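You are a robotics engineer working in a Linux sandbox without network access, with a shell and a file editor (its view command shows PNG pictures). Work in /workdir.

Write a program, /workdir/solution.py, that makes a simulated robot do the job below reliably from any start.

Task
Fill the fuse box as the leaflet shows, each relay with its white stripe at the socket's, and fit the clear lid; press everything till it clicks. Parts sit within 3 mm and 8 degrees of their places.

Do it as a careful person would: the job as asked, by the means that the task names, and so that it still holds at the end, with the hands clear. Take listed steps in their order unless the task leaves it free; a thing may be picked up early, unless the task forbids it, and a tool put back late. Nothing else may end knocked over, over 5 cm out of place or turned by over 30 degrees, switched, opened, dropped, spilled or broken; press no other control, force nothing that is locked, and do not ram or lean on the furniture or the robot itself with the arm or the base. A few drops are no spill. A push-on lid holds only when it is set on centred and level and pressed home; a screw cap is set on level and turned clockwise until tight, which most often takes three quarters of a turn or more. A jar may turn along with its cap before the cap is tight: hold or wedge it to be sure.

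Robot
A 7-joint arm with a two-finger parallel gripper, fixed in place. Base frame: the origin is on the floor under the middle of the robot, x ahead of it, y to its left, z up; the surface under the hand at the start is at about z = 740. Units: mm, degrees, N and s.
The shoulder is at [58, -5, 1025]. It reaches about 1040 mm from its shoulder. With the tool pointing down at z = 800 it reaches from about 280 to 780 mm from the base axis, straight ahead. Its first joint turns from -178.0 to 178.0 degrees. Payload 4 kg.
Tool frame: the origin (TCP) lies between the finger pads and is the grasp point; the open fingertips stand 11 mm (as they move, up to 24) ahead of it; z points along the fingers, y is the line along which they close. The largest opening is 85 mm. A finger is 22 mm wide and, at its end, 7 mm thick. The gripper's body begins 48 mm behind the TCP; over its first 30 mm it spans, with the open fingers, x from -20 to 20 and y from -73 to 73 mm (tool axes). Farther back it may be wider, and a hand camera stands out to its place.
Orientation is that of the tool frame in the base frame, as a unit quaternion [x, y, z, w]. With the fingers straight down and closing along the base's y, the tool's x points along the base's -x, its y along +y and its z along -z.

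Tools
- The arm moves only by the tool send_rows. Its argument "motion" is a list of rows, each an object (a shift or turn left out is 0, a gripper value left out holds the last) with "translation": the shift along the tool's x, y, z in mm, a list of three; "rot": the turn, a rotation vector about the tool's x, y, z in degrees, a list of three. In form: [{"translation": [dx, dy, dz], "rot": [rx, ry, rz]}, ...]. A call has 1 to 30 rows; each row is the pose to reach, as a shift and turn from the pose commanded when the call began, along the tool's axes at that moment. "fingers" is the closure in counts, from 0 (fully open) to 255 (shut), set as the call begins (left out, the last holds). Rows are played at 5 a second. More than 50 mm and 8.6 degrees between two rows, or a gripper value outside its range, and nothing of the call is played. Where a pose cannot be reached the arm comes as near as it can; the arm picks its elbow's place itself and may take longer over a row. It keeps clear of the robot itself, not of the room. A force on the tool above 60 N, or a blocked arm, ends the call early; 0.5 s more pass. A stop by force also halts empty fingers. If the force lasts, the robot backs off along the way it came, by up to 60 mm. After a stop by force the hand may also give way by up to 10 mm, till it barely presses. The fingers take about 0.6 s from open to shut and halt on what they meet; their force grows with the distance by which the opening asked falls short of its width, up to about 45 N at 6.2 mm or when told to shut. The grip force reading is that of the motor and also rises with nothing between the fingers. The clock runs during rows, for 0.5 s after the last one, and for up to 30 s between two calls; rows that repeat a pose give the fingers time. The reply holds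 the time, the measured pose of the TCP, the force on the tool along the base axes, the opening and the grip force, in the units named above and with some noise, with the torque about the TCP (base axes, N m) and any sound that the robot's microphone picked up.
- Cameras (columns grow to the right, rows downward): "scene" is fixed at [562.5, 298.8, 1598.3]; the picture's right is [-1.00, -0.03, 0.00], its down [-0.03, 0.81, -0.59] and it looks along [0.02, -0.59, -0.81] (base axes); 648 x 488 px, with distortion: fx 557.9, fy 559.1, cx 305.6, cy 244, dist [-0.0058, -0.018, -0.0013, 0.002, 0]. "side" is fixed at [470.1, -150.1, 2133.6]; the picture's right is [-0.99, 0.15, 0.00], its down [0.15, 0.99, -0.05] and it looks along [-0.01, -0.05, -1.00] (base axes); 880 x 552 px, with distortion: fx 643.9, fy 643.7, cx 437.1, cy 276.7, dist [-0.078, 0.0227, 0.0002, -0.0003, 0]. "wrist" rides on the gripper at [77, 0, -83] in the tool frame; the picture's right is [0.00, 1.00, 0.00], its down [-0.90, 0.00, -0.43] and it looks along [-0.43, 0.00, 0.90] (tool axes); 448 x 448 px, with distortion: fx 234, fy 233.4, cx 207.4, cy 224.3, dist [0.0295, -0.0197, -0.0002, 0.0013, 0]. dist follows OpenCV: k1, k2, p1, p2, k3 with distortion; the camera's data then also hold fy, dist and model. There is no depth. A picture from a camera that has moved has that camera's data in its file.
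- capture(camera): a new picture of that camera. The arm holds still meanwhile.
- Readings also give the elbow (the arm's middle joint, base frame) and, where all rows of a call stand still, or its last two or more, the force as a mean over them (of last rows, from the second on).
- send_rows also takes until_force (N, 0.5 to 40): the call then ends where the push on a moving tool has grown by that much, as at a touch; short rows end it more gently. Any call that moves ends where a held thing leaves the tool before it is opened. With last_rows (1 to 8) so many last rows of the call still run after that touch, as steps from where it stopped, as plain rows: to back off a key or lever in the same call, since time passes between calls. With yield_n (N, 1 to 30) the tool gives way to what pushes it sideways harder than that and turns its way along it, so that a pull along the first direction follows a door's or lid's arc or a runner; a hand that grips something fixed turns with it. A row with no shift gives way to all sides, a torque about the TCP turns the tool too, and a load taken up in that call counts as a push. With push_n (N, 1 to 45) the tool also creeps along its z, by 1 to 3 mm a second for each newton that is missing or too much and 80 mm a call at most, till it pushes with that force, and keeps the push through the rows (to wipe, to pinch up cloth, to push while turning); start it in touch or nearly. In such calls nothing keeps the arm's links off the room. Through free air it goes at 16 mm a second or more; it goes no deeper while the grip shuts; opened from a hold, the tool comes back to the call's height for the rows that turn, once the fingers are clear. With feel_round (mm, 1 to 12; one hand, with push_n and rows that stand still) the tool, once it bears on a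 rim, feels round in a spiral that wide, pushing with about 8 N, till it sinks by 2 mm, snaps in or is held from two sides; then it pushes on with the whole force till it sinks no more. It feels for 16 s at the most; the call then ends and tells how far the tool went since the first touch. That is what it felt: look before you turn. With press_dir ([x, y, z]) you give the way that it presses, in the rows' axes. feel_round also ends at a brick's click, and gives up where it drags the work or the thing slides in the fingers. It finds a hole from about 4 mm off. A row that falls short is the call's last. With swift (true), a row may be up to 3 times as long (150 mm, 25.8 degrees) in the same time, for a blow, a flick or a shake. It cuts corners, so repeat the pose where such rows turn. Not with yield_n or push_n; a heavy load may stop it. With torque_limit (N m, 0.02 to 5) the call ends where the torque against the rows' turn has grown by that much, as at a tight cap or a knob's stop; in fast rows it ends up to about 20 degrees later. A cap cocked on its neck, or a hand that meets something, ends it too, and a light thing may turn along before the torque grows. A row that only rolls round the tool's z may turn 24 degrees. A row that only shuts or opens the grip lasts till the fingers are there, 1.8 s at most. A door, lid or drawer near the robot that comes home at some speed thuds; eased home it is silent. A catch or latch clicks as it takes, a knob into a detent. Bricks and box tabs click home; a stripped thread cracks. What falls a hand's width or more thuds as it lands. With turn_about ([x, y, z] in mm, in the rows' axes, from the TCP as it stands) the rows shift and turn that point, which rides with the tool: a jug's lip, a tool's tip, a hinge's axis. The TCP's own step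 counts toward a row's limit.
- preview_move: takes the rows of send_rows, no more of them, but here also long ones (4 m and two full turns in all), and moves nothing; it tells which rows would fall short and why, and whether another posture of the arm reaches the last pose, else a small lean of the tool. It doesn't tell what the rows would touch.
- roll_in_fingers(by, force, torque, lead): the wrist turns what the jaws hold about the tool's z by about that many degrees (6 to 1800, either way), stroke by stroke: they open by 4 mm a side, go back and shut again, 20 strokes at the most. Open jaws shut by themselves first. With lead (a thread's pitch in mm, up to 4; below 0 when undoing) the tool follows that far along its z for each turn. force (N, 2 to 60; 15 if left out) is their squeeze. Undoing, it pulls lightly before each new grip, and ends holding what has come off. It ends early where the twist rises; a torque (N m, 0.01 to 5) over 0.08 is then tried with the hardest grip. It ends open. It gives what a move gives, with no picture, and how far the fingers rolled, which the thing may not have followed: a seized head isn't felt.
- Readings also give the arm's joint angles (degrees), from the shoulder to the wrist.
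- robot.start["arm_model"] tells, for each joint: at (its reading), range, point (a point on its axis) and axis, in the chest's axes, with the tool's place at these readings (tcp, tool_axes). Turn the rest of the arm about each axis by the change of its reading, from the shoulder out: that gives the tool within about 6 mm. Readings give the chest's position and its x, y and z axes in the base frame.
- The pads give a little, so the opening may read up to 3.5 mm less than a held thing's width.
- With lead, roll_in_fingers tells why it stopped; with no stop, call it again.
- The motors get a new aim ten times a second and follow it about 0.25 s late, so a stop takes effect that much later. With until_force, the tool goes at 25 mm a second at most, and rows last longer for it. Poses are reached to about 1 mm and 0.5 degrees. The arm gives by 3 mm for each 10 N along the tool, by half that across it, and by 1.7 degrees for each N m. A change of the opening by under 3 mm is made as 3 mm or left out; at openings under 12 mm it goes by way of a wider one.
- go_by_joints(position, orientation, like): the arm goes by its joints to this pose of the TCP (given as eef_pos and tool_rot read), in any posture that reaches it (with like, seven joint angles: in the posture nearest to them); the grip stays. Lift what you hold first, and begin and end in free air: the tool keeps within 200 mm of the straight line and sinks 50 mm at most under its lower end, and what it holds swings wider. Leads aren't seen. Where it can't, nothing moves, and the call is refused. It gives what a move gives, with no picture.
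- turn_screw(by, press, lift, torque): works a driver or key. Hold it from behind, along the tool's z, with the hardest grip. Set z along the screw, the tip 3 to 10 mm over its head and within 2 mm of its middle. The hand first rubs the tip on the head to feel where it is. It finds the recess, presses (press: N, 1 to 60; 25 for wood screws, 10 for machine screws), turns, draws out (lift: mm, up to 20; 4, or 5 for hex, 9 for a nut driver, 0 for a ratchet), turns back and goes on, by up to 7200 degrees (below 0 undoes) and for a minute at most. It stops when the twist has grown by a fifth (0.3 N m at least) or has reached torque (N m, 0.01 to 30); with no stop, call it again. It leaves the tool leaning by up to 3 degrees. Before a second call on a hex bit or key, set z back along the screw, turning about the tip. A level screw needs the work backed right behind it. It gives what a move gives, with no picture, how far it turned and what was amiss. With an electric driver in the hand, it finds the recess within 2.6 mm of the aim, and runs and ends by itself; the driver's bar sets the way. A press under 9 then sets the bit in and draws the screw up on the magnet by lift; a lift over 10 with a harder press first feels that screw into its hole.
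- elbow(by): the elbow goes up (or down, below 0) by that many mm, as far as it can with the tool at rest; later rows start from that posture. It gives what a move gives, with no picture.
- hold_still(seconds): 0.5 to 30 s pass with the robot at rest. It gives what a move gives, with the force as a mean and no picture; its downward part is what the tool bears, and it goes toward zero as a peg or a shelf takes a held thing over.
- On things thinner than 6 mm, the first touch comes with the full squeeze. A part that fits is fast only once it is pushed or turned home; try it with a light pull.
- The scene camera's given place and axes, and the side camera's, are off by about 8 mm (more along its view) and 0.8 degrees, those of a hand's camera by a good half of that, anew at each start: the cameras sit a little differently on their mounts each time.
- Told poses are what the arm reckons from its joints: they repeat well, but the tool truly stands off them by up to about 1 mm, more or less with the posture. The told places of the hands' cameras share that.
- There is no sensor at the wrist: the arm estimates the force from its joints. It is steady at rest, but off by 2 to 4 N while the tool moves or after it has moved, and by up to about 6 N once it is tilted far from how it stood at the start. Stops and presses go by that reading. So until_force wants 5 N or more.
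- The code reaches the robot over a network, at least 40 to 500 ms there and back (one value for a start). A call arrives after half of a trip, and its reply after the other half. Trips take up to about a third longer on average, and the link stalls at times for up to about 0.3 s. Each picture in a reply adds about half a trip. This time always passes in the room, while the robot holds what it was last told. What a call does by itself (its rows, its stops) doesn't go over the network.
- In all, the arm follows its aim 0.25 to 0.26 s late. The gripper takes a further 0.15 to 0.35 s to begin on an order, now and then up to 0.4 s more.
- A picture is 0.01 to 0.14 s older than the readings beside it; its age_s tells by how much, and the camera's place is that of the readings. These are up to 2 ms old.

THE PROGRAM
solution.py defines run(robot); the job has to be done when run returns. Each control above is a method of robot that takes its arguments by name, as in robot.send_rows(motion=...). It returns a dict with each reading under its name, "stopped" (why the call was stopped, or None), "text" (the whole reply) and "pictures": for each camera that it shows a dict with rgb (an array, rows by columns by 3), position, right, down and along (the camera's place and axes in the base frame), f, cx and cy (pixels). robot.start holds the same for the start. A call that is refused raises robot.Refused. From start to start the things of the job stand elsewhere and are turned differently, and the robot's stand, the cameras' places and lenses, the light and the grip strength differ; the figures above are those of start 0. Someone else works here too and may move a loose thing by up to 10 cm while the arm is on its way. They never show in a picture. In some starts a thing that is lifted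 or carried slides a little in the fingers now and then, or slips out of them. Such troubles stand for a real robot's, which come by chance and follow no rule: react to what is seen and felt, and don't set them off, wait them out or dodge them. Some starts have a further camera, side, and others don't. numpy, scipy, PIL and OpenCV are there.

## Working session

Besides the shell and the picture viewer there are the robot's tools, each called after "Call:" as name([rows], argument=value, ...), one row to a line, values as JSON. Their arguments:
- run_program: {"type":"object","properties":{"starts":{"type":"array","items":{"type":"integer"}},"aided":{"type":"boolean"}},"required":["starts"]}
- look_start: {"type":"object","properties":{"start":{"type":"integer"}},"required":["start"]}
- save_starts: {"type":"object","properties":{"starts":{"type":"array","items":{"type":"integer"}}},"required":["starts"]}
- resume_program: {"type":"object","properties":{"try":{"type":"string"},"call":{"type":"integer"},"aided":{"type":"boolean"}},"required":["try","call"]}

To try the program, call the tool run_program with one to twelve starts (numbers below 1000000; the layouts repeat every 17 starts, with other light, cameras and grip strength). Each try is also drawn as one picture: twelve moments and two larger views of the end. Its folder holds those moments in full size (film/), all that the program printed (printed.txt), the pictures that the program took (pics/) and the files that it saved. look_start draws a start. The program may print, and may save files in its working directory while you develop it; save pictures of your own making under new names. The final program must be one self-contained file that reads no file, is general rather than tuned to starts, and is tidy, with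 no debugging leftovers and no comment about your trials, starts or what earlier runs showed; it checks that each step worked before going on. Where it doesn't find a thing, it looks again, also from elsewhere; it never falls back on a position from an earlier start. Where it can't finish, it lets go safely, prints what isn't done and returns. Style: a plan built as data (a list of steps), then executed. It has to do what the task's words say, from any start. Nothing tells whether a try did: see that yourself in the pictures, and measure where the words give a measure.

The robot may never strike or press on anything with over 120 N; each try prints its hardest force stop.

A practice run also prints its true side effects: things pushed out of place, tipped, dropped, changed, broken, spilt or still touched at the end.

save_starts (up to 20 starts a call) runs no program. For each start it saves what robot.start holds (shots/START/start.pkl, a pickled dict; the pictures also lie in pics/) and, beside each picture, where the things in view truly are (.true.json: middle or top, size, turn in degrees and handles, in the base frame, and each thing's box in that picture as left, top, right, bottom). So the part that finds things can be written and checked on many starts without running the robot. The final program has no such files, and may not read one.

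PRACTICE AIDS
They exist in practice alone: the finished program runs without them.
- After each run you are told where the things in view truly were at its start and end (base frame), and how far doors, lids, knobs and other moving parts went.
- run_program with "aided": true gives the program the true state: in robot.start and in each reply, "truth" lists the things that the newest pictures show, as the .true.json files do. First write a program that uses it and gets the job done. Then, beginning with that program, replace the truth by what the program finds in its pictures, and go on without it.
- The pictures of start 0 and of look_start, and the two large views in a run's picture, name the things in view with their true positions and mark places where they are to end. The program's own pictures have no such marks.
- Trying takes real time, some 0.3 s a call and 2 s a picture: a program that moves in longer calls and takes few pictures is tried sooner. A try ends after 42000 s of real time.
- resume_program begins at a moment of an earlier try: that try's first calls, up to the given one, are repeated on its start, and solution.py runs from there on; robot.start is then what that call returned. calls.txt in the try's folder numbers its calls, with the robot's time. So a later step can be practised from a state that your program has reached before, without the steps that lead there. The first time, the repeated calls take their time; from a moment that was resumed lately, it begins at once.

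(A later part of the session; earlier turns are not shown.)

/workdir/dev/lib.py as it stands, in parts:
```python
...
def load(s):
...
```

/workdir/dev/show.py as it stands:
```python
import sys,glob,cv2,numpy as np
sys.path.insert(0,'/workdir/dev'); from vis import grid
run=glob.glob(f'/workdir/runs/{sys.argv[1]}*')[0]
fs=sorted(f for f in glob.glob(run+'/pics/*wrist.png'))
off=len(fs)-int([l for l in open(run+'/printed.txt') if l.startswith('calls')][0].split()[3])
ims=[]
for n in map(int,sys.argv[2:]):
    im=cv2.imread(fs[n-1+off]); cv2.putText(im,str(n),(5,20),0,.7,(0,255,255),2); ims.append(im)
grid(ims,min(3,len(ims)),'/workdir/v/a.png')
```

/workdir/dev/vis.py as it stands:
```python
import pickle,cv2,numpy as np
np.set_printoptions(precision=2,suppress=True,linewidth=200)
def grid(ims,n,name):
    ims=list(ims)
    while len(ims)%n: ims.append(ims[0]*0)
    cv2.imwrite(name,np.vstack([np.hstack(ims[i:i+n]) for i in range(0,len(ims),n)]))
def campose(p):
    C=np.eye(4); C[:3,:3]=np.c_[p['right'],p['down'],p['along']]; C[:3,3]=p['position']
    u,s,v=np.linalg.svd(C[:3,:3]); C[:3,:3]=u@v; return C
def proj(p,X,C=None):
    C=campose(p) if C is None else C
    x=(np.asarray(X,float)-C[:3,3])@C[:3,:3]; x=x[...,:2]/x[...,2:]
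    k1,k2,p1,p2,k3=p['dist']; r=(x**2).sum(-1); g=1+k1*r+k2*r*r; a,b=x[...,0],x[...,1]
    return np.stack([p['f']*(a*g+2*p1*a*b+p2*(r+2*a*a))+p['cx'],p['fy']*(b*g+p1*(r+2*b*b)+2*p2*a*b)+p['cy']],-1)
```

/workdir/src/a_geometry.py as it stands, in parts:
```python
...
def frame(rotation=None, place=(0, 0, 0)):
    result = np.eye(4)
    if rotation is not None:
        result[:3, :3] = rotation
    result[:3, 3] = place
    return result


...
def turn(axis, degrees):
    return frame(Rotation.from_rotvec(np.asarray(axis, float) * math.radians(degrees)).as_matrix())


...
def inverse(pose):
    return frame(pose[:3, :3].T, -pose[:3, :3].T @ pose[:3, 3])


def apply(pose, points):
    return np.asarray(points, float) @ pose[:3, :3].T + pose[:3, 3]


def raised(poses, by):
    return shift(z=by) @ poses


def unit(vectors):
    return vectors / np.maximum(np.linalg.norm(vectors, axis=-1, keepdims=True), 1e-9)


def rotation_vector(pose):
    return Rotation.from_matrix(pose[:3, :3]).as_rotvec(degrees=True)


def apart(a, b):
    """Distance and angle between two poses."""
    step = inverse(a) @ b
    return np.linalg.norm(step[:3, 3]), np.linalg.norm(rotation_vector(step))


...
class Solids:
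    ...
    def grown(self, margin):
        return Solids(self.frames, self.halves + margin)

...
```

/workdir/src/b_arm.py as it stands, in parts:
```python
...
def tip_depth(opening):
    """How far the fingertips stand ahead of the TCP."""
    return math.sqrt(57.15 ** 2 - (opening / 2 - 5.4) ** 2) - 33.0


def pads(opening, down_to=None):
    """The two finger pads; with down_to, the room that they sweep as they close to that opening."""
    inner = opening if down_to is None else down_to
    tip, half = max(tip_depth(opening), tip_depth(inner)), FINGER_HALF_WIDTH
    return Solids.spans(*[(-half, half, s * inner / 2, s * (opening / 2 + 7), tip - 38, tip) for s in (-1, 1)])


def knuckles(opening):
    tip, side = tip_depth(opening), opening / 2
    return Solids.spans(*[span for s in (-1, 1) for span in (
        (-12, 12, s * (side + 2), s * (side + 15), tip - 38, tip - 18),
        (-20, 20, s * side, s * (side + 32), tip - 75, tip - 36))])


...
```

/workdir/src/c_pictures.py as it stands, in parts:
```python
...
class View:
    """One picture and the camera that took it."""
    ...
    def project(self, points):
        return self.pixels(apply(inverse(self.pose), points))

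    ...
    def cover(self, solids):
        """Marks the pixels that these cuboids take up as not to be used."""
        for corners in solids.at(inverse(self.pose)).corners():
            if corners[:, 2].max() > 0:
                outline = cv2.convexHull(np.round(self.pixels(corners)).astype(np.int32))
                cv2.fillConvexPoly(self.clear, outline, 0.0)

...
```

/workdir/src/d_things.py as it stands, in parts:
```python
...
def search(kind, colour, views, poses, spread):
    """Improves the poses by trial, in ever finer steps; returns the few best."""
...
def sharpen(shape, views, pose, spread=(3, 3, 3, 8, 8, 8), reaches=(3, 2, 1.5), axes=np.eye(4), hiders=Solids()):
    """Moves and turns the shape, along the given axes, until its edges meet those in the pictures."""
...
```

```bash
cd /workdir && cat > solution.py <<'EOF'
import numpy as np
from scipy.spatial.transform import Rotation as Ro
def run(robot):
    s = robot.start
    R = Ro.from_quat(s["tool_rot"]).as_matrix()
    p0 = np.array(s["eef_pos"]); out = (p0 - (58, -5, 0)) * (1, 1, 0); out /= np.linalg.norm(out); side = np.cross((0, 0, 1), out)
    A = np.array([out, side, (0, 0, 1)])
    def rot(r): return A @ (Ro.from_quat(r["tool_rot"]) * Ro.from_matrix(R).inv()).as_rotvec(degrees=True)
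    def show(tag, r, pic=False):
        t = [(t["centre"], t["tilt"], t["yaw"]) for t in robot.capture(camera="wrist")["truth"] if t["name"] == "orange relay"] if pic else ""
        print(tag, r["time_s"], (A @ (r["eef_pos"] - p0)).round(1), "rot", rot(r).round(1), "F", (A @ r["wrist_force"]).round(1), r.get("heard", ""), (r["stopped"] or "")[:66], t)
        return r
    def row(v, w): return {"translation": (R.T @ A.T @ np.array(v, float)).tolist(), "rot": (R.T @ A.T @ w).tolist()}
    r = show("rest", robot.hold_still(seconds=0.5))
    r = show("pre", robot.send_rows(motion=[row((-1, 0, -14), -rot(r))] * 2))
    r = show("pre", robot.send_rows(motion=[row((1, 0, 9), np.zeros(3))] * 2))
    for f in (36, 41, 46, 51, 56):
        fix = -rot(r)
        r = show(f"f {f}", robot.send_rows(motion=[row((-0.2 * k, 0, -1.08 * k), fix + (0, 0.08 * k, 0)) for k in (10, 20, 28, f, f, f, f, f)]), True)
        if r.get("heard"): break
EOF
```

```text
(no output)
```

Call:
resume_program(try="014_start15", call=255, aided=true)

```text
start 15: the program ran to its end; ended at 573 s after 13 calls; force stops 2, the hardest at 66 N; side effects: fb relay3 is still touched; picture: runs/018_start15/film.png
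truly, at the start (base frame, mm): grey relay middle [711.0, -223.0, 767.0], turned -135.0 degrees; blue relay middle [534.0, -322.0, 763.0], turned 141.0 degrees; grey relay middle [671.0, -146.0, 757.0], turned 135.0 degrees; orange relay middle [669.0, -266.0, 767.0], turned -135.0 degrees; yellow fuse middle [316.0, -515.0, 751.0], turned 78.0 degrees; red fuse middle [454.0, -567.0, 755.0], turned 102.0 degrees; green fuse middle [366.0, -643.0, 755.0], turned -34.0 degrees; pink fuse middle [403.0, -501.0, 755.0], turned 30.0 degrees; green fuse middle [363.0, -506.0, 755.0], turned -77.0 degrees; blue fuse middle [305.0, -556.0, 755.0], turned -31.0 degrees; pink fuse middle [401.0, -607.0, 755.0], turned 42.0 degrees; clear lid middle [803.0, -344.0, 781.0], turned 70.0 degrees
truly, at the end (base frame, mm): grey relay middle [655.0, -462.0, 800.0], turned -135.0 degrees; blue relay middle [629.0, -488.0, 800.0], turned -134.0 degrees; grey relay middle [602.0, -515.0, 800.0], turned -135.0 degrees; orange relay middle [575.0, -542.0, 805.0], turned -135.0 degrees; yellow fuse middle [316.0, -515.0, 750.0], turned 79.0 degrees; red fuse middle [455.0, -568.0, 755.0], turned 102.0 degrees; green fuse middle [367.0, -644.0, 755.0], turned -34.0 degrees; pink fuse middle [404.0, -501.0, 755.0], turned 31.0 degrees; green fuse middle [364.0, -507.0, 755.0], turned -77.0 degrees; blue fuse middle [306.0, -557.0, 755.0], turned -31.0 degrees; pink fuse middle [402.0, -608.0, 755.0], turned 42.0 degrees; clear lid middle [803.0, -345.0, 781.0], turned 70.0 degrees; engine fuse box middle [596.0, -483.0, 777.0], turned -135.0 degrees; fuse box board middle [585.0, -472.0, 744.0], turned -135.0 degrees; white fuse middle [458.0, -627.0, 761.0], turned -135.0 degrees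; fuse box leaflet middle [774.0, -668.0, 873.0], turned -135.0 degrees
rest 553.9 [-0.3 -0.1  0.2] rot [ 0.1 -0.2  0. ] F [3.3 2.9 1.2]   
pre 555.1 [-0.4  0.1 -2. ] rot [-0.1 -0.4 -0. ] F [-0.4  3.3 12.9]   
pre 556.4 [-0.1  0.1 -1.7] rot [-0.1 -0.2 -0. ] F [1.  2.  3.4]   
f 36 559.4 [ 0.7 -0.3 -4.5] rot [0.3 0.9 0.2] F [-1.7  1.3  3.9]  stopped in row 8: the arm was blocked (hand on something outside); [([575.0, -542.0, 804.0], 1, -135.0)]
f 41 562.9 [ 0.7 -0.3 -4.3] rot [0.3 0.9 0.2] F [-2.9  1.8  2.7]  stopped in row 8: the arm was blocked (hand on something outside); [([575.0, -542.0, 805.0], 1, -135.0)]
f 46 566.4 [ 0.9 -0.5 -4.6] rot [0.6 0.9 0.1] F [-3.4  2.6  4.3]  stopped in row 8: the arm was blocked (hand on something outside); [([575.0, -542.0, 804.0], 1, -135.0)]
f 51 570.0 [ 0.9 -0.3 -4.4] rot [0.6 0.9 0.2] F [-3.2  2.   3.3]  stopped in row 8: the force on the tool passed its limit at 61 N ( [([575.0, -542.0, 804.0], 1, -135.0)]
f 56 572.5 [ 1.  -0.3 -4.3] rot [0.8 1.1 0.2] F [-3.5  2.5  4.2]  stopped in row 6: the force on the tool passed its limit at 66 N ( [([575.0, -542.0, 805.0], 1, -135.0)]
```

```bash
cd /workdir && ls runs/018_start15/pics | tail -3; ls runs/018_start15/film | tail -4; python - <<'EOF'
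import cv2,glob,numpy as np
f=sorted(glob.glob('/workdir/runs/018_start15/pics/*wrist.png'))[-1]
a=cv2.imread(f); a=cv2.resize(a[130:400,90:330],None,fx=3.2,fy=3.2,interpolation=cv2.INTER_CUBIC)
cv2.imwrite('/workdir/v/a.png',a)
EOF
```

```text
308_wrist.png
310_wrist.json
310_wrist.png
08_573s.png
09_573s.png
10_573s.png
11_573s.png
```

View /workdir/v/a.png

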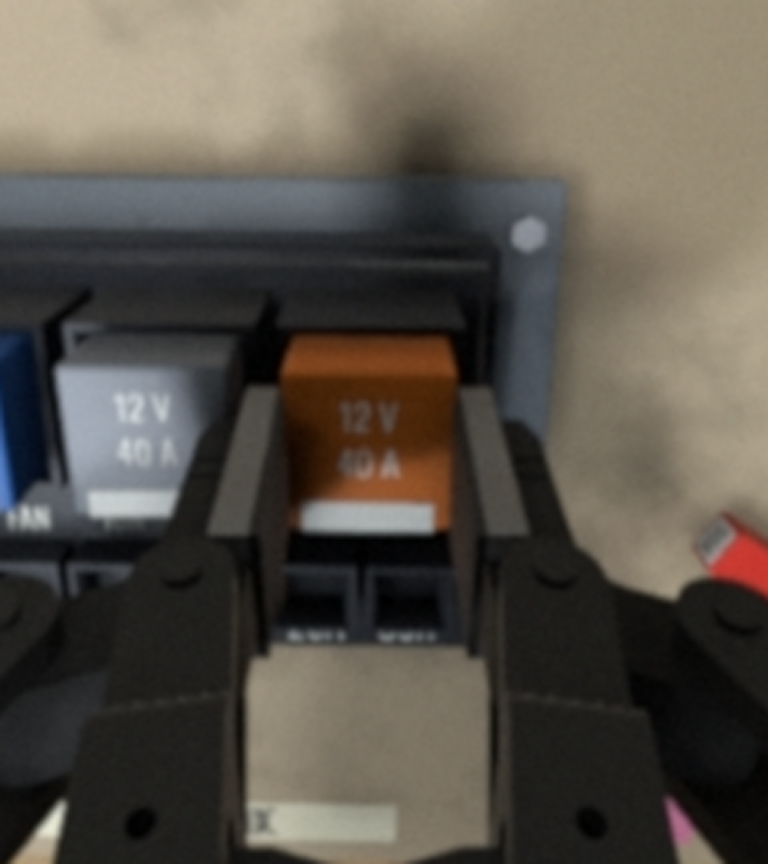

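```bash
cd /workdir && cat > solution.py <<'EOF'
import numpy as np
from scipy.spatial.transform import Rotation as Ro
def run(robot):
    s = robot.start
    R = Ro.from_quat(s["tool_rot"]).as_matrix()
    p0 = np.array(s["eef_pos"]); out = (p0 - (58, -5, 0)) * (1, 1, 0); out /= np.linalg.norm(out); side = np.cross((0, 0, 1), out)
    A = np.array([out, side, (0, 0, 1)])
    def rot(r): return A @ (Ro.from_quat(r["tool_rot"]) * Ro.from_matrix(R).inv()).as_rotvec(degrees=True)
    def show(tag, r, pic=False):
        t = [(t["centre"], t["tilt"], t["yaw"]) for t in robot.capture(camera="wrist")["truth"] if t["name"] == "orange relay"] if pic else ""
        print(tag, (A @ (r["eef_pos"] - p0)).round(1), "rot", rot(r).round(1), "F", (A @ r["wrist_force"]).round(1), "T", (A @ r["wrist_torque"]).round(2), r.get("heard", ""), (r["stopped"] or "")[:50], t)
        return r
    def row(v, w): return {"translation": (R.T @ A.T @ np.array(v, float)).tolist(), "rot": (R.T @ A.T @ np.array(w, float)).tolist()}
    r = show("pre", robot.send_rows(motion=[row((-3 * k / 35, 0, -k), (0, 1.2 * k / 35, 0)) for k in (10, 20, 30, 35, 35, 35)]))
    for axis, size in ((1, 6), (5, 3), (0, 6), (3, 3), (4, 3)):
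        for k in (1, -2, 1):
            v = np.zeros(6); v[axis] = k * size
            r = show(f"axis {axis} {k}", robot.send_rows(motion=[row(v[:3] * t, v[3:] * t) for t in (0.5, 1, 1, 1)]))
            if r.get("heard") or r["stopped"]: return
EOF
```

```text
(no output)
```

Call:
resume_program(try="014_start15", call=255, aided=true)

```text
start 15: the program ran to its end; ended at 580 s after 16 calls; force stops 0; side effects: fb relay3 is still touched; fb relay2 is still touched; picture: runs/019_start15/film.png
truly, at the start (base frame, mm): grey relay middle [711.0, -223.0, 767.0], turned -135.0 degrees; blue relay middle [534.0, -322.0, 763.0], turned 141.0 degrees; grey relay middle [671.0, -146.0, 757.0], turned 135.0 degrees; orange relay middle [669.0, -266.0, 767.0], turned -135.0 degrees; yellow fuse middle [316.0, -515.0, 751.0], turned 78.0 degrees; red fuse middle [454.0, -567.0, 755.0], turned 102.0 degrees; green fuse middle [366.0, -643.0, 755.0], turned -34.0 degrees; pink fuse middle [403.0, -501.0, 755.0], turned 30.0 degrees; green fuse middle [363.0, -506.0, 755.0], turned -77.0 degrees; blue fuse middle [305.0, -556.0, 755.0], turned -31.0 degrees; pink fuse middle [401.0, -607.0, 755.0], turned 42.0 degrees; clear lid middle [803.0, -344.0, 781.0], turned 70.0 degrees
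truly, at the end (base frame, mm): grey relay middle [656.0, -462.0, 800.0], turned -135.0 degrees; blue relay middle [629.0, -489.0, 800.0], turned -134.0 degrees; grey relay middle [602.0, -516.0, 800.0], turned -135.0 degrees; orange relay middle [575.0, -543.0, 804.0], turned -135.0 degrees; yellow fuse middle [316.0, -515.0, 750.0], turned 79.0 degrees; red fuse middle [455.0, -568.0, 755.0], turned 102.0 degrees; green fuse middle [367.0, -644.0, 755.0], turned -34.0 degrees; pink fuse middle [404.0, -502.0, 755.0], turned 31.0 degrees; green fuse middle [364.0, -507.0, 755.0], turned -77.0 degrees; blue fuse middle [306.0, -557.0, 755.0], turned -31.0 degrees; pink fuse middle [402.0, -608.0, 755.0], turned 42.0 degrees; clear lid middle [804.0, -345.0, 781.0], turned 70.0 degrees; engine fuse box middle [596.0, -483.0, 777.0], turned -135.0 degrees; fuse box board middle [585.0, -472.0, 744.0], turned -135.0 degrees; white fuse middle [458.0, -627.0, 761.0], turned -135.0 degrees; fuse box leaflet middle [774.0, -668.0, 873.0], turned -135.0 degrees
pre [-0.2 -0.1 -4.9] rot [ 0.1 -0.1 -0.1] F [-7.7  1.7 33.6] T [-0.16  0.35  0.  ]   
axis 1 1 [-0.1 -0.  -4.9] rot [ 0.1 -0.1 -0.1] F [-7.3 -3.7 33.6] T [-0.04  0.36  0.13]   
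axis 1 -2 [-0.1 -0.7 -5.1] rot [ 0.7 -0.2  0.2] F [-7.3  6.1 31.6] T [ 0.16  0.39 -0.11]   
axis 1 1 [-0.1 -0.5 -5.2] rot [ 0.5 -0.2  0. ] F [-7.4  0.5 30.9] T [0.34 0.41 0.07]   
axis 5 1 [-0.1 -0.4 -5.3] rot [ 0.3 -0.2  1.5] F [-6.7  0.4 31.6] T [ 0.13  0.46 -0.63]   
axis 5 -2 [-0.2 -0.4 -5.4] rot [ 0.8 -0.2 -1.1] F [-9.9 -0.3 32.7] T [0.15 0.18 0.92]   
axis 5 1 [ 0.1 -0.3 -5.4] rot [ 0.4  0.  -0.3] F [-6.7 -0.5 32.2] T [ 0.41  0.45 -0.14]   
axis 0 1 [ 0.8 -0.2 -5.3] rot [0.3 0.7 0.1] F [-20.8  -0.4  35.3] T [ 0.23  0.49 -0.01]   
axis 0 -2 [-0.3 -0.4 -5.2] rot [ 0.5 -0.9 -0.4] F [ 5.1  0.9 29.5] T [ 0.21  0.15 -0.3 ]   
axis 0 1 [ 0.1 -0.3 -5.2] rot [ 0.5 -0.2  0. ] F [-6.7  2.1 31.7] T [ 0.02  0.19 -0.07]   
axis 3 1 [ 0.2 -1.3 -5.5] rot [ 2.2 -0.2  0.2] F [-8.2  1.  33.1] T [-0.55  0.47  0.11]   
axis 3 -2 [ 0.6  0.2 -4.9] rot [-0.3  0.1  0.5] F [-6.5  0.3 31.6] T [1.3  0.29 0.14]   
axis 3 1 [ 0.6  0.  -5. ] rot [0.2 0.1 0.3] F [-7.9  2.6 32.1] T [-0.27  0.24 -0.06]   
axis 4 1 [ 1.6 -0.  -5.1] rot [0.1 1.9 0.2] F [-8.9  2.2 31.8] T [-0.16 -0.26 -0.09]   
axis 4 -2 [-0.3 -0.6 -5.3] rot [ 0.9 -2.2 -0.6] F [-7.3 -0.4 32.4] T [ 0.66  0.71 -0.32]   
axis 4 1 [ 0.9 -0.3 -5.3] rot [ 0.5 -0.6  0.3] F [-4.9  0.8 30.8] T [0.18 0.24 0.06]
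```

```bash
cd /workdir && cat > solution.py <<'EOF'
import numpy as np
from scipy.spatial.transform import Rotation as Ro
def run(robot):
    s = robot.start
    R = Ro.from_quat(s["tool_rot"]).as_matrix()
    p0 = np.array(s["eef_pos"]); out = (p0 - (58, -5, 0)) * (1, 1, 0); out /= np.linalg.norm(out); side = np.cross((0, 0, 1), out)
    A = np.array([out, side, (0, 0, 1)])
    print("tool axes in out/side/up", (A @ R).T.round(2).tolist())
    def rot(r): return A @ (Ro.from_quat(r["tool_rot"]) * Ro.from_matrix(R).inv()).as_rotvec(degrees=True)
    def show(tag, r, pic=False):
        t = [(t["centre"], t["tilt"], t["yaw"]) for t in robot.capture(camera="wrist")["truth"] if t["name"] == "orange relay"] if pic else ""
        print(tag, r["time_s"], (A @ (r["eef_pos"] - p0)).round(1), "rot", rot(r).round(1), "F", (A @ r["wrist_force"]).round(1), r.get("heard", ""), (r["stopped"] or "")[:66], t)
        return r
    def row(v, w): return {"translation": (R.T @ A.T @ np.array(v, float)).tolist(), "rot": (R.T @ A.T @ w).tolist()}
    r = show("rest", robot.hold_still(seconds=0.5))
    for f in (36, 41, 46, 51, 56):
        fix = -rot(r)
        r = show(f"f {f}", robot.send_rows(motion=[row((-0.2 * k, 0, -1.08 * k), fix + (0, 0.06 * k, 0)) for k in (10, 20, 28, f, f, f, f, f, f, f, f, f, f, f, f)]), True)
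        if r.get("heard"): break
EOF
```

```text
(no output)
```

Call:
resume_program(try="014_start15", call=267, aided=true)

```text
start 15: the program ran to its end; ended at 586 s after 5 calls; force stops 1, the hardest at 74 N; side effects: fb relay3 is still touched; picture: runs/020_start15/film.png
truly, at the start (base frame, mm): grey relay middle [711.0, -223.0, 767.0], turned -135.0 degrees; blue relay middle [534.0, -322.0, 763.0], turned 141.0 degrees; grey relay middle [671.0, -146.0, 757.0], turned 135.0 degrees; orange relay middle [669.0, -266.0, 767.0], turned -135.0 degrees; yellow fuse middle [316.0, -515.0, 751.0], turned 78.0 degrees; red fuse middle [454.0, -567.0, 755.0], turned 102.0 degrees; green fuse middle [366.0, -643.0, 755.0], turned -34.0 degrees; pink fuse middle [403.0, -501.0, 755.0], turned 30.0 degrees; green fuse middle [363.0, -506.0, 755.0], turned -77.0 degrees; blue fuse middle [305.0, -556.0, 755.0], turned -31.0 degrees; pink fuse middle [401.0, -607.0, 755.0], turned 42.0 degrees; clear lid middle [803.0, -344.0, 781.0], turned 70.0 degrees
truly, at the end (base frame, mm): grey relay middle [656.0, -462.0, 800.0], turned -135.0 degrees; blue relay middle [629.0, -489.0, 800.0], turned -134.0 degrees; grey relay middle [602.0, -515.0, 800.0], turned -134.0 degrees; orange relay middle [575.0, -542.0, 800.0], turned -135.0 degrees; yellow fuse middle [316.0, -515.0, 750.0], turned 79.0 degrees; red fuse middle [455.0, -568.0, 755.0], turned 102.0 degrees; green fuse middle [367.0, -644.0, 755.0], turned -34.0 degrees; pink fuse middle [404.0, -501.0, 755.0], turned 31.0 degrees; green fuse middle [364.0, -507.0, 755.0], turned -77.0 degrees; blue fuse middle [306.0, -557.0, 755.0], turned -31.0 degrees; pink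 fuse middle [402.0, -608.0, 755.0], turned 42.0 degrees; clear lid middle [803.0, -345.0, 781.0], turned 70.0 degrees; engine fuse box middle [596.0, -483.0, 777.0], turned -135.0 degrees; fuse box board middle [585.0, -472.0, 744.0], turned -135.0 degrees; white fuse middle [458.0, -627.0, 761.0], turned -135.0 degrees; fuse box leaflet middle [774.0, -668.0, 873.0], turned -135.0 degrees
tool axes in out/side/up [[0.02, -1.0, -0.0], [-0.98, -0.02, -0.21], [0.21, 0.0, -0.98]]
rest 577.9 [-1.1 -0.4  0.1] rot [0. 0. 0.] F [-2.1  0.9  0.2]   
f 36 582.3 [-0.1 -0.1 -0.5] rot [-0.  -0.1 -0.1] F [-3.1  2.   4.1]  stopped in row 15: the arm was blocked (hand on something outside) [([575.0, -542.0, 805.0], 1, -135.0)]
f 41 584.8 [ 0.4 -0.3 -4.9] rot [-0.  -0.1 -0.1] F [-0.1 -0.1  2.1] snap stopped in row 6: the force on the tool passed its limit at 74 N ( [([575.0, -542.0, 800.0], 0, -135.0)]
```

```bash
cd /workdir && python - <<'EOF'
import re
for s in (0,5,14):
    out=[];cur=None
    for l in open(f'runs/014_start{s}/trace.txt'):
        if 'STEP' in l: cur=[l.split('STEP')[1].strip()[:12]]; out.append(cur)
        m=re.search(r"'(push_n|until_force)': ([\d.]+).*?\} \((.*?)\) F \((.*?)\)(.*)",l)
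        if m and cur:
            z=float(m[3].split(',')[2])
            if m[1]=='until_force': del cur[1:]; cur.append(f'{z:.1f}'); z0=z
            elif m[2]!='2': cur.append(f"{m[2]}N:{z-z0:.1f}"+('*' if 'snap' in m[5] else ''))
    print(s); [print('  ',*c) for c in out if len(c)>1]
EOF
```

```text
0
   grey relay i 92.3 15N:-3.3 25N:-4.5 35N:-9.4*
   blue relay i 93.4 12N:-4.0 15N:-4.0 25N:-4.1 35N:-6.1 45N:-11.8*
   grey relay i 92.2 15N:-2.0 25N:-4.2 35N:-5.3 45N:-10.3*
   orange relay 91.4 15N:-2.1 25N:-4.2 35N:-9.7*
   yellow 60 A  74.5 15N:-5.8*
   red 50 A fus 75.4 15N:-2.7 25N:-7.1*
   first green  74.2 15N:-5.1*
   first pink 3 75.4 15N:-2.0 25N:-7.2*
   second green 74.8 15N:-5.8*
   blue 20 A fu 76.2 15N:-1.1 25N:-3.3 35N:-7.7*
   second pink  74.5 15N:-2.3 25N:-6.0*
5
   grey relay i 92.0 15N:-3.5 25N:-4.3 35N:-10.0*
   blue relay i 91.5 15N:-2.4 25N:-4.6 35N:-10.1*
   grey relay i 89.8 15N:-2.6 25N:-4.1 35N:-8.6*
   orange relay 91.8 15N:-2.8 25N:-5.3 35N:-6.8 45N:-12.0*
   yellow 60 A  75.5 15N:-2.0 25N:-7.2*
   red 50 A fus 76.8 15N:-1.8 25N:-6.9*
   first green  75.2 15N:-1.9 25N:-7.0*
   first pink 3 75.2 15N:-2.1 25N:-7.2*
   second green 74.8 15N:-2.1 25N:-6.2*
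   blue 20 A fu 76.0 15N:-2.2 25N:-6.4*
   second pink  80.2 12N:-2.9 15N:-2.9 25N:-7.9*
   clear lid 102.2 15N:-0.2 25N:-1.0*
14
   grey relay i 94.0 12N:-5.8 15N:-5.8 25N:-6.4 35N:-12.2*
   blue relay i 90.0 15N:-2.6 25N:-7.5*
   grey relay i 90.6 15N:-2.3 25N:-3.9 35N:-8.2*
```

```bash
cd /workdir && cat src/a_geometry.py > solution.py && cat >> solution.py <<'EOF'
def run(robot):
    r = robot.start; sh = np.array([58, -5, 1025.]); p0 = np.array(r["eef_pos"])
    def pose(r): return frame(Rotation.from_quat(r["tool_rot"]).as_matrix(), r["eef_pos"])
    def bear(depths, **k):
        nonlocal r
        P = pose(r); out = (P[:3, 3] - sh) * (1, 1, 0); pivot = frame(None, sh)
        steps = [inverse(P) @ pivot @ turn(unit(np.cross(Z, out)), math.degrees(d / np.linalg.norm(out))) @ inverse(pivot) @ P for d in depths]
        t = r["time_s"]
        r = robot.send_rows(motion=[{"translation": s[:3, 3].tolist(), "rot": rotation_vector(s).tolist()} for s in steps], **k)
        print(f"   {r['time_s'] - t:.1f}s", (np.array(r["eef_pos"]) - p0).round(1), "F", r["wrist_force"], r.get("heard", ""), (r["stopped"] or "")[:150])
    for force in (24, 34, 42, 49, 56):
        print(force)
        bear([4, 8, 12, 16, 16])
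        if r.get("heard"): break
        bear(np.arange(1, 31) * 2.0, until_force=float(np.clip(force - r["wrist_force"][2], 5, 40)))
        if r.get("heard"): break
EOF
```

```text
(no output)
```

Call:
resume_program(try="014_start15", call=255)

```text
start 15: the program ran to its end; ended at 581 s after 10 calls; force stops 0; side effects: fb relay3 is still touched; fb relay2 is still touched; picture: runs/021_start15/film.png
truly, at the start (base frame, mm): grey relay middle [711.0, -223.0, 767.0], turned -135.0 degrees; blue relay middle [534.0, -322.0, 763.0], turned 141.0 degrees; grey relay middle [671.0, -146.0, 757.0], turned 135.0 degrees; orange relay middle [669.0, -266.0, 767.0], turned -135.0 degrees; yellow fuse middle [316.0, -515.0, 751.0], turned 78.0 degrees; red fuse middle [454.0, -567.0, 755.0], turned 102.0 degrees; green fuse middle [366.0, -643.0, 755.0], turned -34.0 degrees; pink fuse middle [403.0, -501.0, 755.0], turned 30.0 degrees; green fuse middle [363.0, -506.0, 755.0], turned -77.0 degrees; blue fuse middle [305.0, -556.0, 755.0], turned -31.0 degrees; pink fuse middle [401.0, -607.0, 755.0], turned 42.0 degrees; clear lid middle [803.0, -344.0, 781.0], turned 70.0 degrees
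truly, at the end (base frame, mm): grey relay middle [655.0, -461.0, 800.0], turned -135.0 degrees; blue relay middle [628.0, -488.0, 800.0], turned -134.0 degrees; grey relay middle [602.0, -515.0, 800.0], turned -135.0 degrees; orange relay middle [575.0, -542.0, 803.0], turned -135.0 degrees; yellow fuse middle [316.0, -515.0, 750.0], turned 79.0 degrees; red fuse middle [455.0, -568.0, 755.0], turned 102.0 degrees; green fuse middle [367.0, -644.0, 755.0], turned -34.0 degrees; pink fuse middle [404.0, -501.0, 755.0], turned 30.0 degrees; green fuse middle [364.0, -507.0, 755.0], turned -77.0 degrees; blue fuse middle [306.0, -556.0, 755.0], turned -31.0 degrees; pink fuse middle [402.0, -608.0, 755.0], turned 42.0 degrees; clear lid middle [803.0, -345.0, 781.0], turned 70.0 degrees; engine fuse box middle [596.0, -483.0, 777.0], turned -135.0 degrees; fuse box board middle [585.0, -472.0, 744.0], turned -135.0 degrees; white fuse middle [458.0, -627.0, 761.0], turned -135.0 degrees; fuse box leaflet middle [774.0, -668.0, 873.0], turned -135.0 degrees
24
   1.9s [-0.2  0.3 -2.3] F [2.5, -0.5, 14.5]  
   2.1s [-0.1  0.2 -4. ] F [0.8, 0.1, 1.2]  stopped in row 6: the force on the tool changed by as much as was asked; the commanded pose now lies on the row's line, as far along as the tool got
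34
   1.9s [ 0.  0. -4.] F [-1.2, 1.3, 16.5]  
   3.2s [ 0.1  0.  -4.6] F [-1.4, 2.0, 3.7]  stopped in row 12: the force on the tool changed by as much as was asked; the commanded pose now lies on the row's line, as far along as the tool got
42
   1.9s [ 0.2 -0.1 -4.5] F [-1.3, 3.0, 18.4]  
   3.8s [-0.1 -0.3 -4.7] F [-1.2, 2.4, 4.3]  stopped in row 15: the force on the tool changed by as much as was asked; the commanded pose now lies on the row's line, as far along as the tool got
49
   1.8s [-0.1 -0.4 -4.6] F [-0.3, 2.8, 17.8]  
   4.6s [-0.4 -0.9 -5.8] F [-1.4, 2.7, 2.2]  stopped in row 18: the force on the tool changed by as much as was asked; the commanded pose now lies on the row's line, as far along as the tool got
56
   1.9s [-0.3 -1.1 -5.8] F [-1.1, 2.9, 16.5]  
   5.3s [-0.5 -1.4 -6.2] F [-1.4, 2.3, 2.5]  stopped in row 22: the force on the tool changed by as much as was asked; the commanded pose now lies on the row's line, as far along as the tool got
```

Call:
resume_program(try="014_start15", call=267)

```text
start 15: the program ran to its end; ended at 592 s after 6 calls; force stops 1, the hardest at 60 N; side effects: fb relay3 is still touched; picture: runs/022_start15/film.png
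truly, at the start (base frame, mm): grey relay middle [711.0, -223.0, 767.0], turned -135.0 degrees; blue relay middle [534.0, -322.0, 763.0], turned 141.0 degrees; grey relay middle [671.0, -146.0, 757.0], turned 135.0 degrees; orange relay middle [669.0, -266.0, 767.0], turned -135.0 degrees; yellow fuse middle [316.0, -515.0, 751.0], turned 78.0 degrees; red fuse middle [454.0, -567.0, 755.0], turned 102.0 degrees; green fuse middle [366.0, -643.0, 755.0], turned -34.0 degrees; pink fuse middle [403.0, -501.0, 755.0], turned 30.0 degrees; green fuse middle [363.0, -506.0, 755.0], turned -77.0 degrees; blue fuse middle [305.0, -556.0, 755.0], turned -31.0 degrees; pink fuse middle [401.0, -607.0, 755.0], turned 42.0 degrees; clear lid middle [803.0, -344.0, 781.0], turned 70.0 degrees
truly, at the end (base frame, mm): grey relay middle [655.0, -462.0, 800.0], turned -135.0 degrees; blue relay middle [629.0, -489.0, 800.0], turned -134.0 degrees; grey relay middle [602.0, -515.0, 800.0], turned -134.0 degrees; orange relay middle [575.0, -542.0, 800.0], turned -135.0 degrees; yellow fuse middle [316.0, -515.0, 750.0], turned 79.0 degrees; red fuse middle [455.0, -568.0, 755.0], turned 102.0 degrees; green fuse middle [367.0, -644.0, 755.0], turned -34.0 degrees; pink fuse middle [404.0, -501.0, 755.0], turned 31.0 degrees; green fuse middle [364.0, -507.0, 755.0], turned -77.0 degrees; blue fuse middle [306.0, -557.0, 755.0], turned -31.0 degrees; pink fuse middle [402.0, -608.0, 755.0], turned 42.0 degrees; clear lid middle [803.0, -345.0, 781.0], turned 70.0 degrees; engine fuse box middle [596.0, -483.0, 777.0], turned -135.0 degrees; fuse box board middle [585.0, -472.0, 744.0], turned -135.0 degrees; white fuse middle [458.0, -627.0, 761.0], turned -135.0 degrees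; fuse box leaflet middle [774.0, -668.0, 873.0], turned -135.0 degrees
24
   1.9s [-0.4  0.2  0. ] F [1.5, 0.9, 14.8]  
   2.2s [ 0.1 -0.1 -0.2] F [-0.5, 1.8, 0.4]  stopped in row 7: the force on the tool changed by as much as was asked; the commanded pose now lies on the row's line, as far along as the tool got
34
   1.9s [ 0.2 -0.2 -0.3] F [-1.1, 1.2, 15.4]  
   3.2s [ 0.5 -0.7 -0.3] F [-1.5, 3.9, 3.3]  stopped in row 12: the force on the tool changed by as much as was asked; the commanded pose now lies on the row's line, as far along as the tool got
42
   1.9s [ 0.5 -0.7 -0.4] F [1.1, 2.5, 17.1]  
   3.6s [ 1.  -1.  -4.1] F [0.1, 2.2, 1.7] snap stopped in row 14: the force on the tool passed its limit at 60 N (the readings are from after the stop); the commanded pose is now the measured one
```

```bash
cd /workdir && cat > dev/t.py <<'EOF'
from lib import *
H=pickle.load(open('runs/014_start5/holds.pkl','rb'))
ims=[]
for h in [h for h in H if h['kind']=='relay'][1:2]+[h for h in H if h['kind']=='fuse'][0:1]:
    v=View(h['pic']['pictures']['wrist']); v.pose=h['mount']; op=h['opening']; tip=tip_depth(op)
    S=7; im=cv2.resize((255*(v.rgb/255)**0.6)[...,::-1].astype(np.uint8),None,fx=S,fy=S,interpolation=cv2.INTER_CUBIC)
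    P=lambda p: tuple(np.round((v.project(np.array(p,float))+.5)*S-.5).astype(int).tolist())
    for x,col in((11,(0,255,0)),):
        for dz in range(0,41,5):
            for dy in (0,7,10,13,16):
                cv2.circle(im,P((x,op/2+dy,tip-dz)),2,col if dz%10==0 else (0,255,255),-1)
    u=P((11,op/2+5,tip-18)); ims.append(im[u[1]-330:u[1]+330,u[0]-280:u[0]+280]); print(op)
cv2.imwrite('v/a.png',np.hstack(ims))
EOF
python dev/t.py
```

```text
27.9
14.1
```

View /workdir/v/a.png

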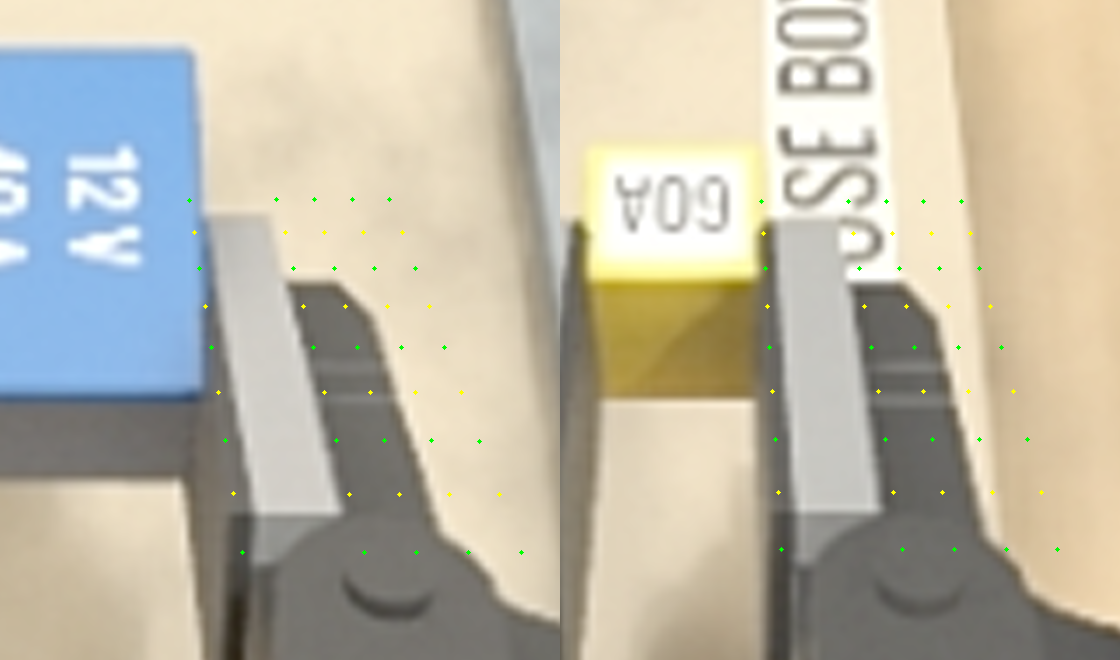

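```bash
cd /workdir && sed -n '/STEP orange/,$p' runs/014_start14/trace.txt | head -5 | cut -c1-150; python dev/show.py 014_start14 47 48 49; cp v/a.png v/b.png; python dev/show.py 014_start5 175 183 109; python -c "
import cv2,numpy as np
cv2.imwrite('v/a.png',np.vstack([cv2.imread('v/a.png'),cv2.imread('v/b.png')]))"
```

```text
[442] STEP orange relay into A/C
[459] TROUBLE in inspect it is not where it was
[483] TROUBLE in inspect it is not where it was
[506] TROUBLE in inspect it is not where it was
[526] TROUBLE in inspect it is not where it was
```

View /workdir/v/a.png

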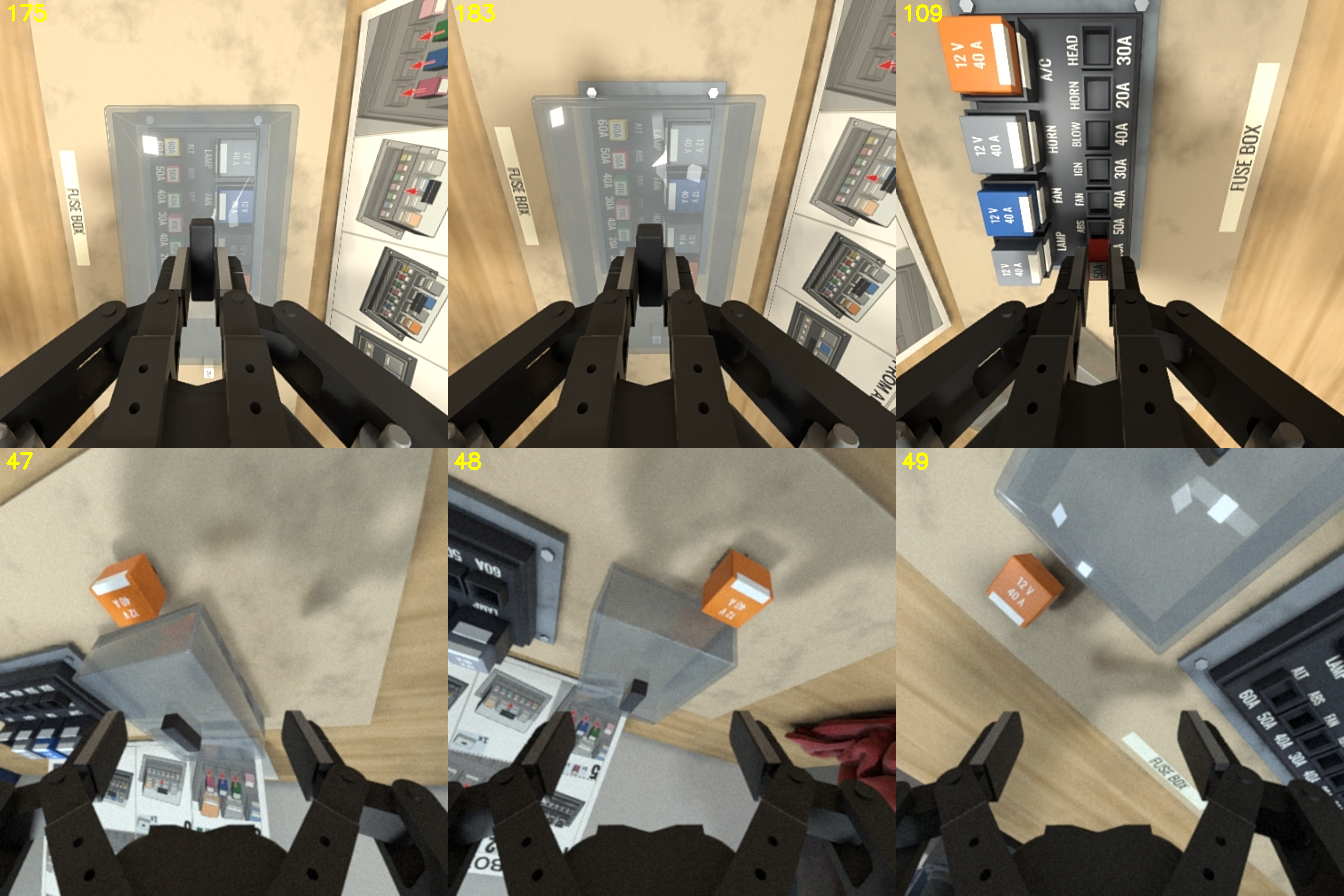

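```bash
cd /workdir && cat > dev/hold_test.py <<'EOF'
from lib import *
import lib
K={'fuse':FUSE,'relay':RELAY,'lid':LID}
def records(pats):
    for pat in pats:
        for f in sorted(glob.glob(f'runs/{pat}*/holds.pkl')):
            for h in pickle.load(open(f,'rb')):
                if not h['pic'].get('truth'): continue
                v=View(h['pic']['pictures']['wrist'],h['tint']); v.pose=h['view']; tool=v.pose@inverse(h['mount']); op=h['opening']
                v.cover((pads(op).grown(0.5)+knuckles(op)+PALM).at(tool))
                kind=K[h['kind']]; name={'lid':'clear lid'}.get(h['kind'],f"{h['colour']} {h['kind']}")
                cen=lambda P:apply(P,{'fuse':(0,0,0),'relay':(0,0,-5.5),'lid':(0,0,7.8)}[h['kind']])
                L=[t for t in h['pic']['truth'] if t['name']==name]; b=[t for t in h['pic']['truth'] if t['name']=='engine fuse box']
                if not L: continue
                t=min(L,key=lambda t:np.linalg.norm(t['centre']-cen(tool@h['ih'])))
                yield f.split('/')[1],h,v,tool,kind,t,cen
def fit(kind,colour,v,tool,ih):
    pose=tool@ih; fits=[]
    for dz in (0,2.5,5,8):
        p,su=sharpen(kind,[v],raised(pose,-dz),SP,axes=tool)
        fits.append((su-0.004*dz,p))
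    return max(fits,key=lambda f:f[0])
if __name__=='__main__':
  for SP in ((0.7,0.1,0.5,0.1,1.0,0.1),(1.0,0.1,2,0.1,2.0,0.1)):
    out={}
    for run,h,v,tool,kind,t,cen in records(sys.argv[1:]):
        su,p=fit(kind,h['colour'],v,tool,h['ih'])
        e=lambda P:(cen(P)-t['centre'])@h['box'][:3,:3]
        out.setdefault(run,[]).append((h['n'],h['kind'],e(tool@h['ih']),e(p),su,apart(p,tool@h['ih'])[1]))
    for run,L in out.items():
        m=np.median([l[2] for l in L],0); a=np.array([l[2] for l in L])-m; b=np.array([l[3] for l in L])-m
        print(run,len(L),'before',a.std(0),'after',b.mean(0),b.std(0),'support',np.percentile([l[4] for l in L],(0,10,50)))
        for l,x,y in zip(L,a,b):
            if abs(x).max()>1.4 or abs(y).max()>1.4: print('    ',l[0],l[1],x.round(1),y.round(1),f'{l[4]:.2f} rot {l[5]:.1f}')
EOF
python dev/hold_test.py 014
```

```text
014_start0 21 before [0.45 0.35 0.43] after [ 0.02 -0.05 -0.56] [0.63 0.48 0.89] support [0.27 0.27 0.5 ]
     29 relay [-0.3  0.4  0.2] [ 0.5  0.8 -1.5] 0.72 rot 0.5
     51 relay [ 0.  -0.5 -0.7] [ 1.  -0.5 -2.7] 0.60 rot 0.4
     79 fuse [-0.8  0.1  0.3] [-1.6  0.1 -1.6] 0.64 rot 0.4
     123 fuse [ 0.4 -0.1 -0.4] [ 0.4 -1.5 -2.4] 0.30 rot 0.2
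014_start14 5 before [0.21 0.32 0.46] after [-0.08  0.21  0.09] [0.32 0.33 0.42] support [0.63 0.63 0.71]
014_start15 7 before [0.39 0.26 0.71] after [-0.14  0.3  -0.35] [0.6  0.46 1.23] support [0.43 0.47 0.65]
     29 relay [ 0.1  0.5 -1. ] [-1.1  1.3 -3. ] 0.60 rot 0.0
014_start5 27 before [0.46 0.5  1.8 ] after [ 0.04 -0.03 -0.5 ] [0.58 0.55 0.96] support [0.44 0.5  0.66]
     56 relay [-0.4 -0.  -0. ] [ 1.2 -0.  -1.9] 0.71 rot 0.6
     109 fuse [ 0.1 -0.2  1.9] [-0.5 -0.2 -0.5] 0.53 rot 0.0
     142 fuse [-0.3  0.9  0.2] [-1.1  0.9 -2.1] 0.44 rot 0.2
     148 fuse [ 0.5 -0.9 -0.3] [ 1.5 -1.5 -2.5] 0.71 rot 0.4
     164 fuse [ 0.1  0.2 -1.6] [-0.2  0.4 -1.3] 0.55 rot 0.5
     175 lid [0.1 0.  4.7] [ 0.4  0.  -0.5] 0.71 rot 0.3
     176 lid [-0.3 -0.3  5. ] [-0.2 -0.3 -0.1] 0.72 rot 0.0
     177 lid [ 0.4 -1.4  4.8] [ 0.9 -1.4  2.5] 0.47 rot 1.0
     178 lid [-0.4  0.6  4. ] [-0.3  0.6 -1. ] 0.60 rot 0.3
014_start0 21 before [0.45 0.35 0.43] after [ 0.01 -0.03 -0.55] [0.71 0.41 0.68] support [0.27 0.29 0.51]
     40 relay [-0.8  0.  -0.1] [-1.8  0.  -0.6] 0.63 rot 0.5
     51 relay [ 0.  -0.5 -0.7] [ 0.5 -0.5 -1.8] 0.61 rot 0.8
     73 fuse [ 0.3 -0.2 -0.2] [-0.3 -0.2 -1.6] 0.29 rot 0.6
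     95 fuse [-0.3 -0.4 -0.4] [-0.8 -0.4 -2. ] 0.31 rot 0.6
     123 fuse [ 0.4 -0.1 -0.4] [ 0.4 -1.  -1.6] 0.33 rot 0.5
014_start14 5 before [0.21 0.32 0.46] after [ 0.19  0.29 -0.18] [0.33 0.29 0.49] support [0.63 0.64 0.73]
014_start15 7 before [0.39 0.26 0.71] after [-0.27  0.34 -0.15] [0.73 0.53 1.28] support [0.52 0.55 0.66]
     29 relay [ 0.1  0.5 -1. ] [-1.1  1.3 -2.9] 0.61 rot 0.4
     34 relay [-0.5 -0.1  0.3] [-1.5 -0.2  0.2] 0.52 rot 0.7
014_start5 27 before [0.46 0.5  1.8 ] after [ 0.12 -0.01 -0.46] [0.62 0.61 1.08] support [0.44 0.5  0.71]
     50 relay [ 1.1 -0.3 -0.5] [ 1.1 -0.4 -1.5] 0.83 rot 1.4
     109 fuse [ 0.1 -0.2  1.9] [-0.4 -0.2 -0.3] 0.53 rot 0.0
     142 fuse [-0.3  0.9  0.2] [-0.9  0.9 -1.6] 0.44 rot 0.2
     148 fuse [ 0.5 -0.9 -0.3] [ 1.5 -1.5 -2.5] 0.73 rot 1.1
     164 fuse [ 0.1  0.2 -1.6] [-0.4  0.5 -1.9] 0.56 rot 0.5
     175 lid [0.1 0.  4.7] [ 0.5  0.  -0.3] 0.72 rot 0.5
     176 lid [-0.3 -0.3  5. ] [-0.2 -0.3  0.1] 0.73 rot 0.1
     177 lid [ 0.4 -1.4  4.8] [ 1.1 -1.4  3.5] 0.48 rot 0.7
     178 lid [-0.4  0.6  4. ] [-0.2  0.6 -0.8] 0.61 rot 0.5
```

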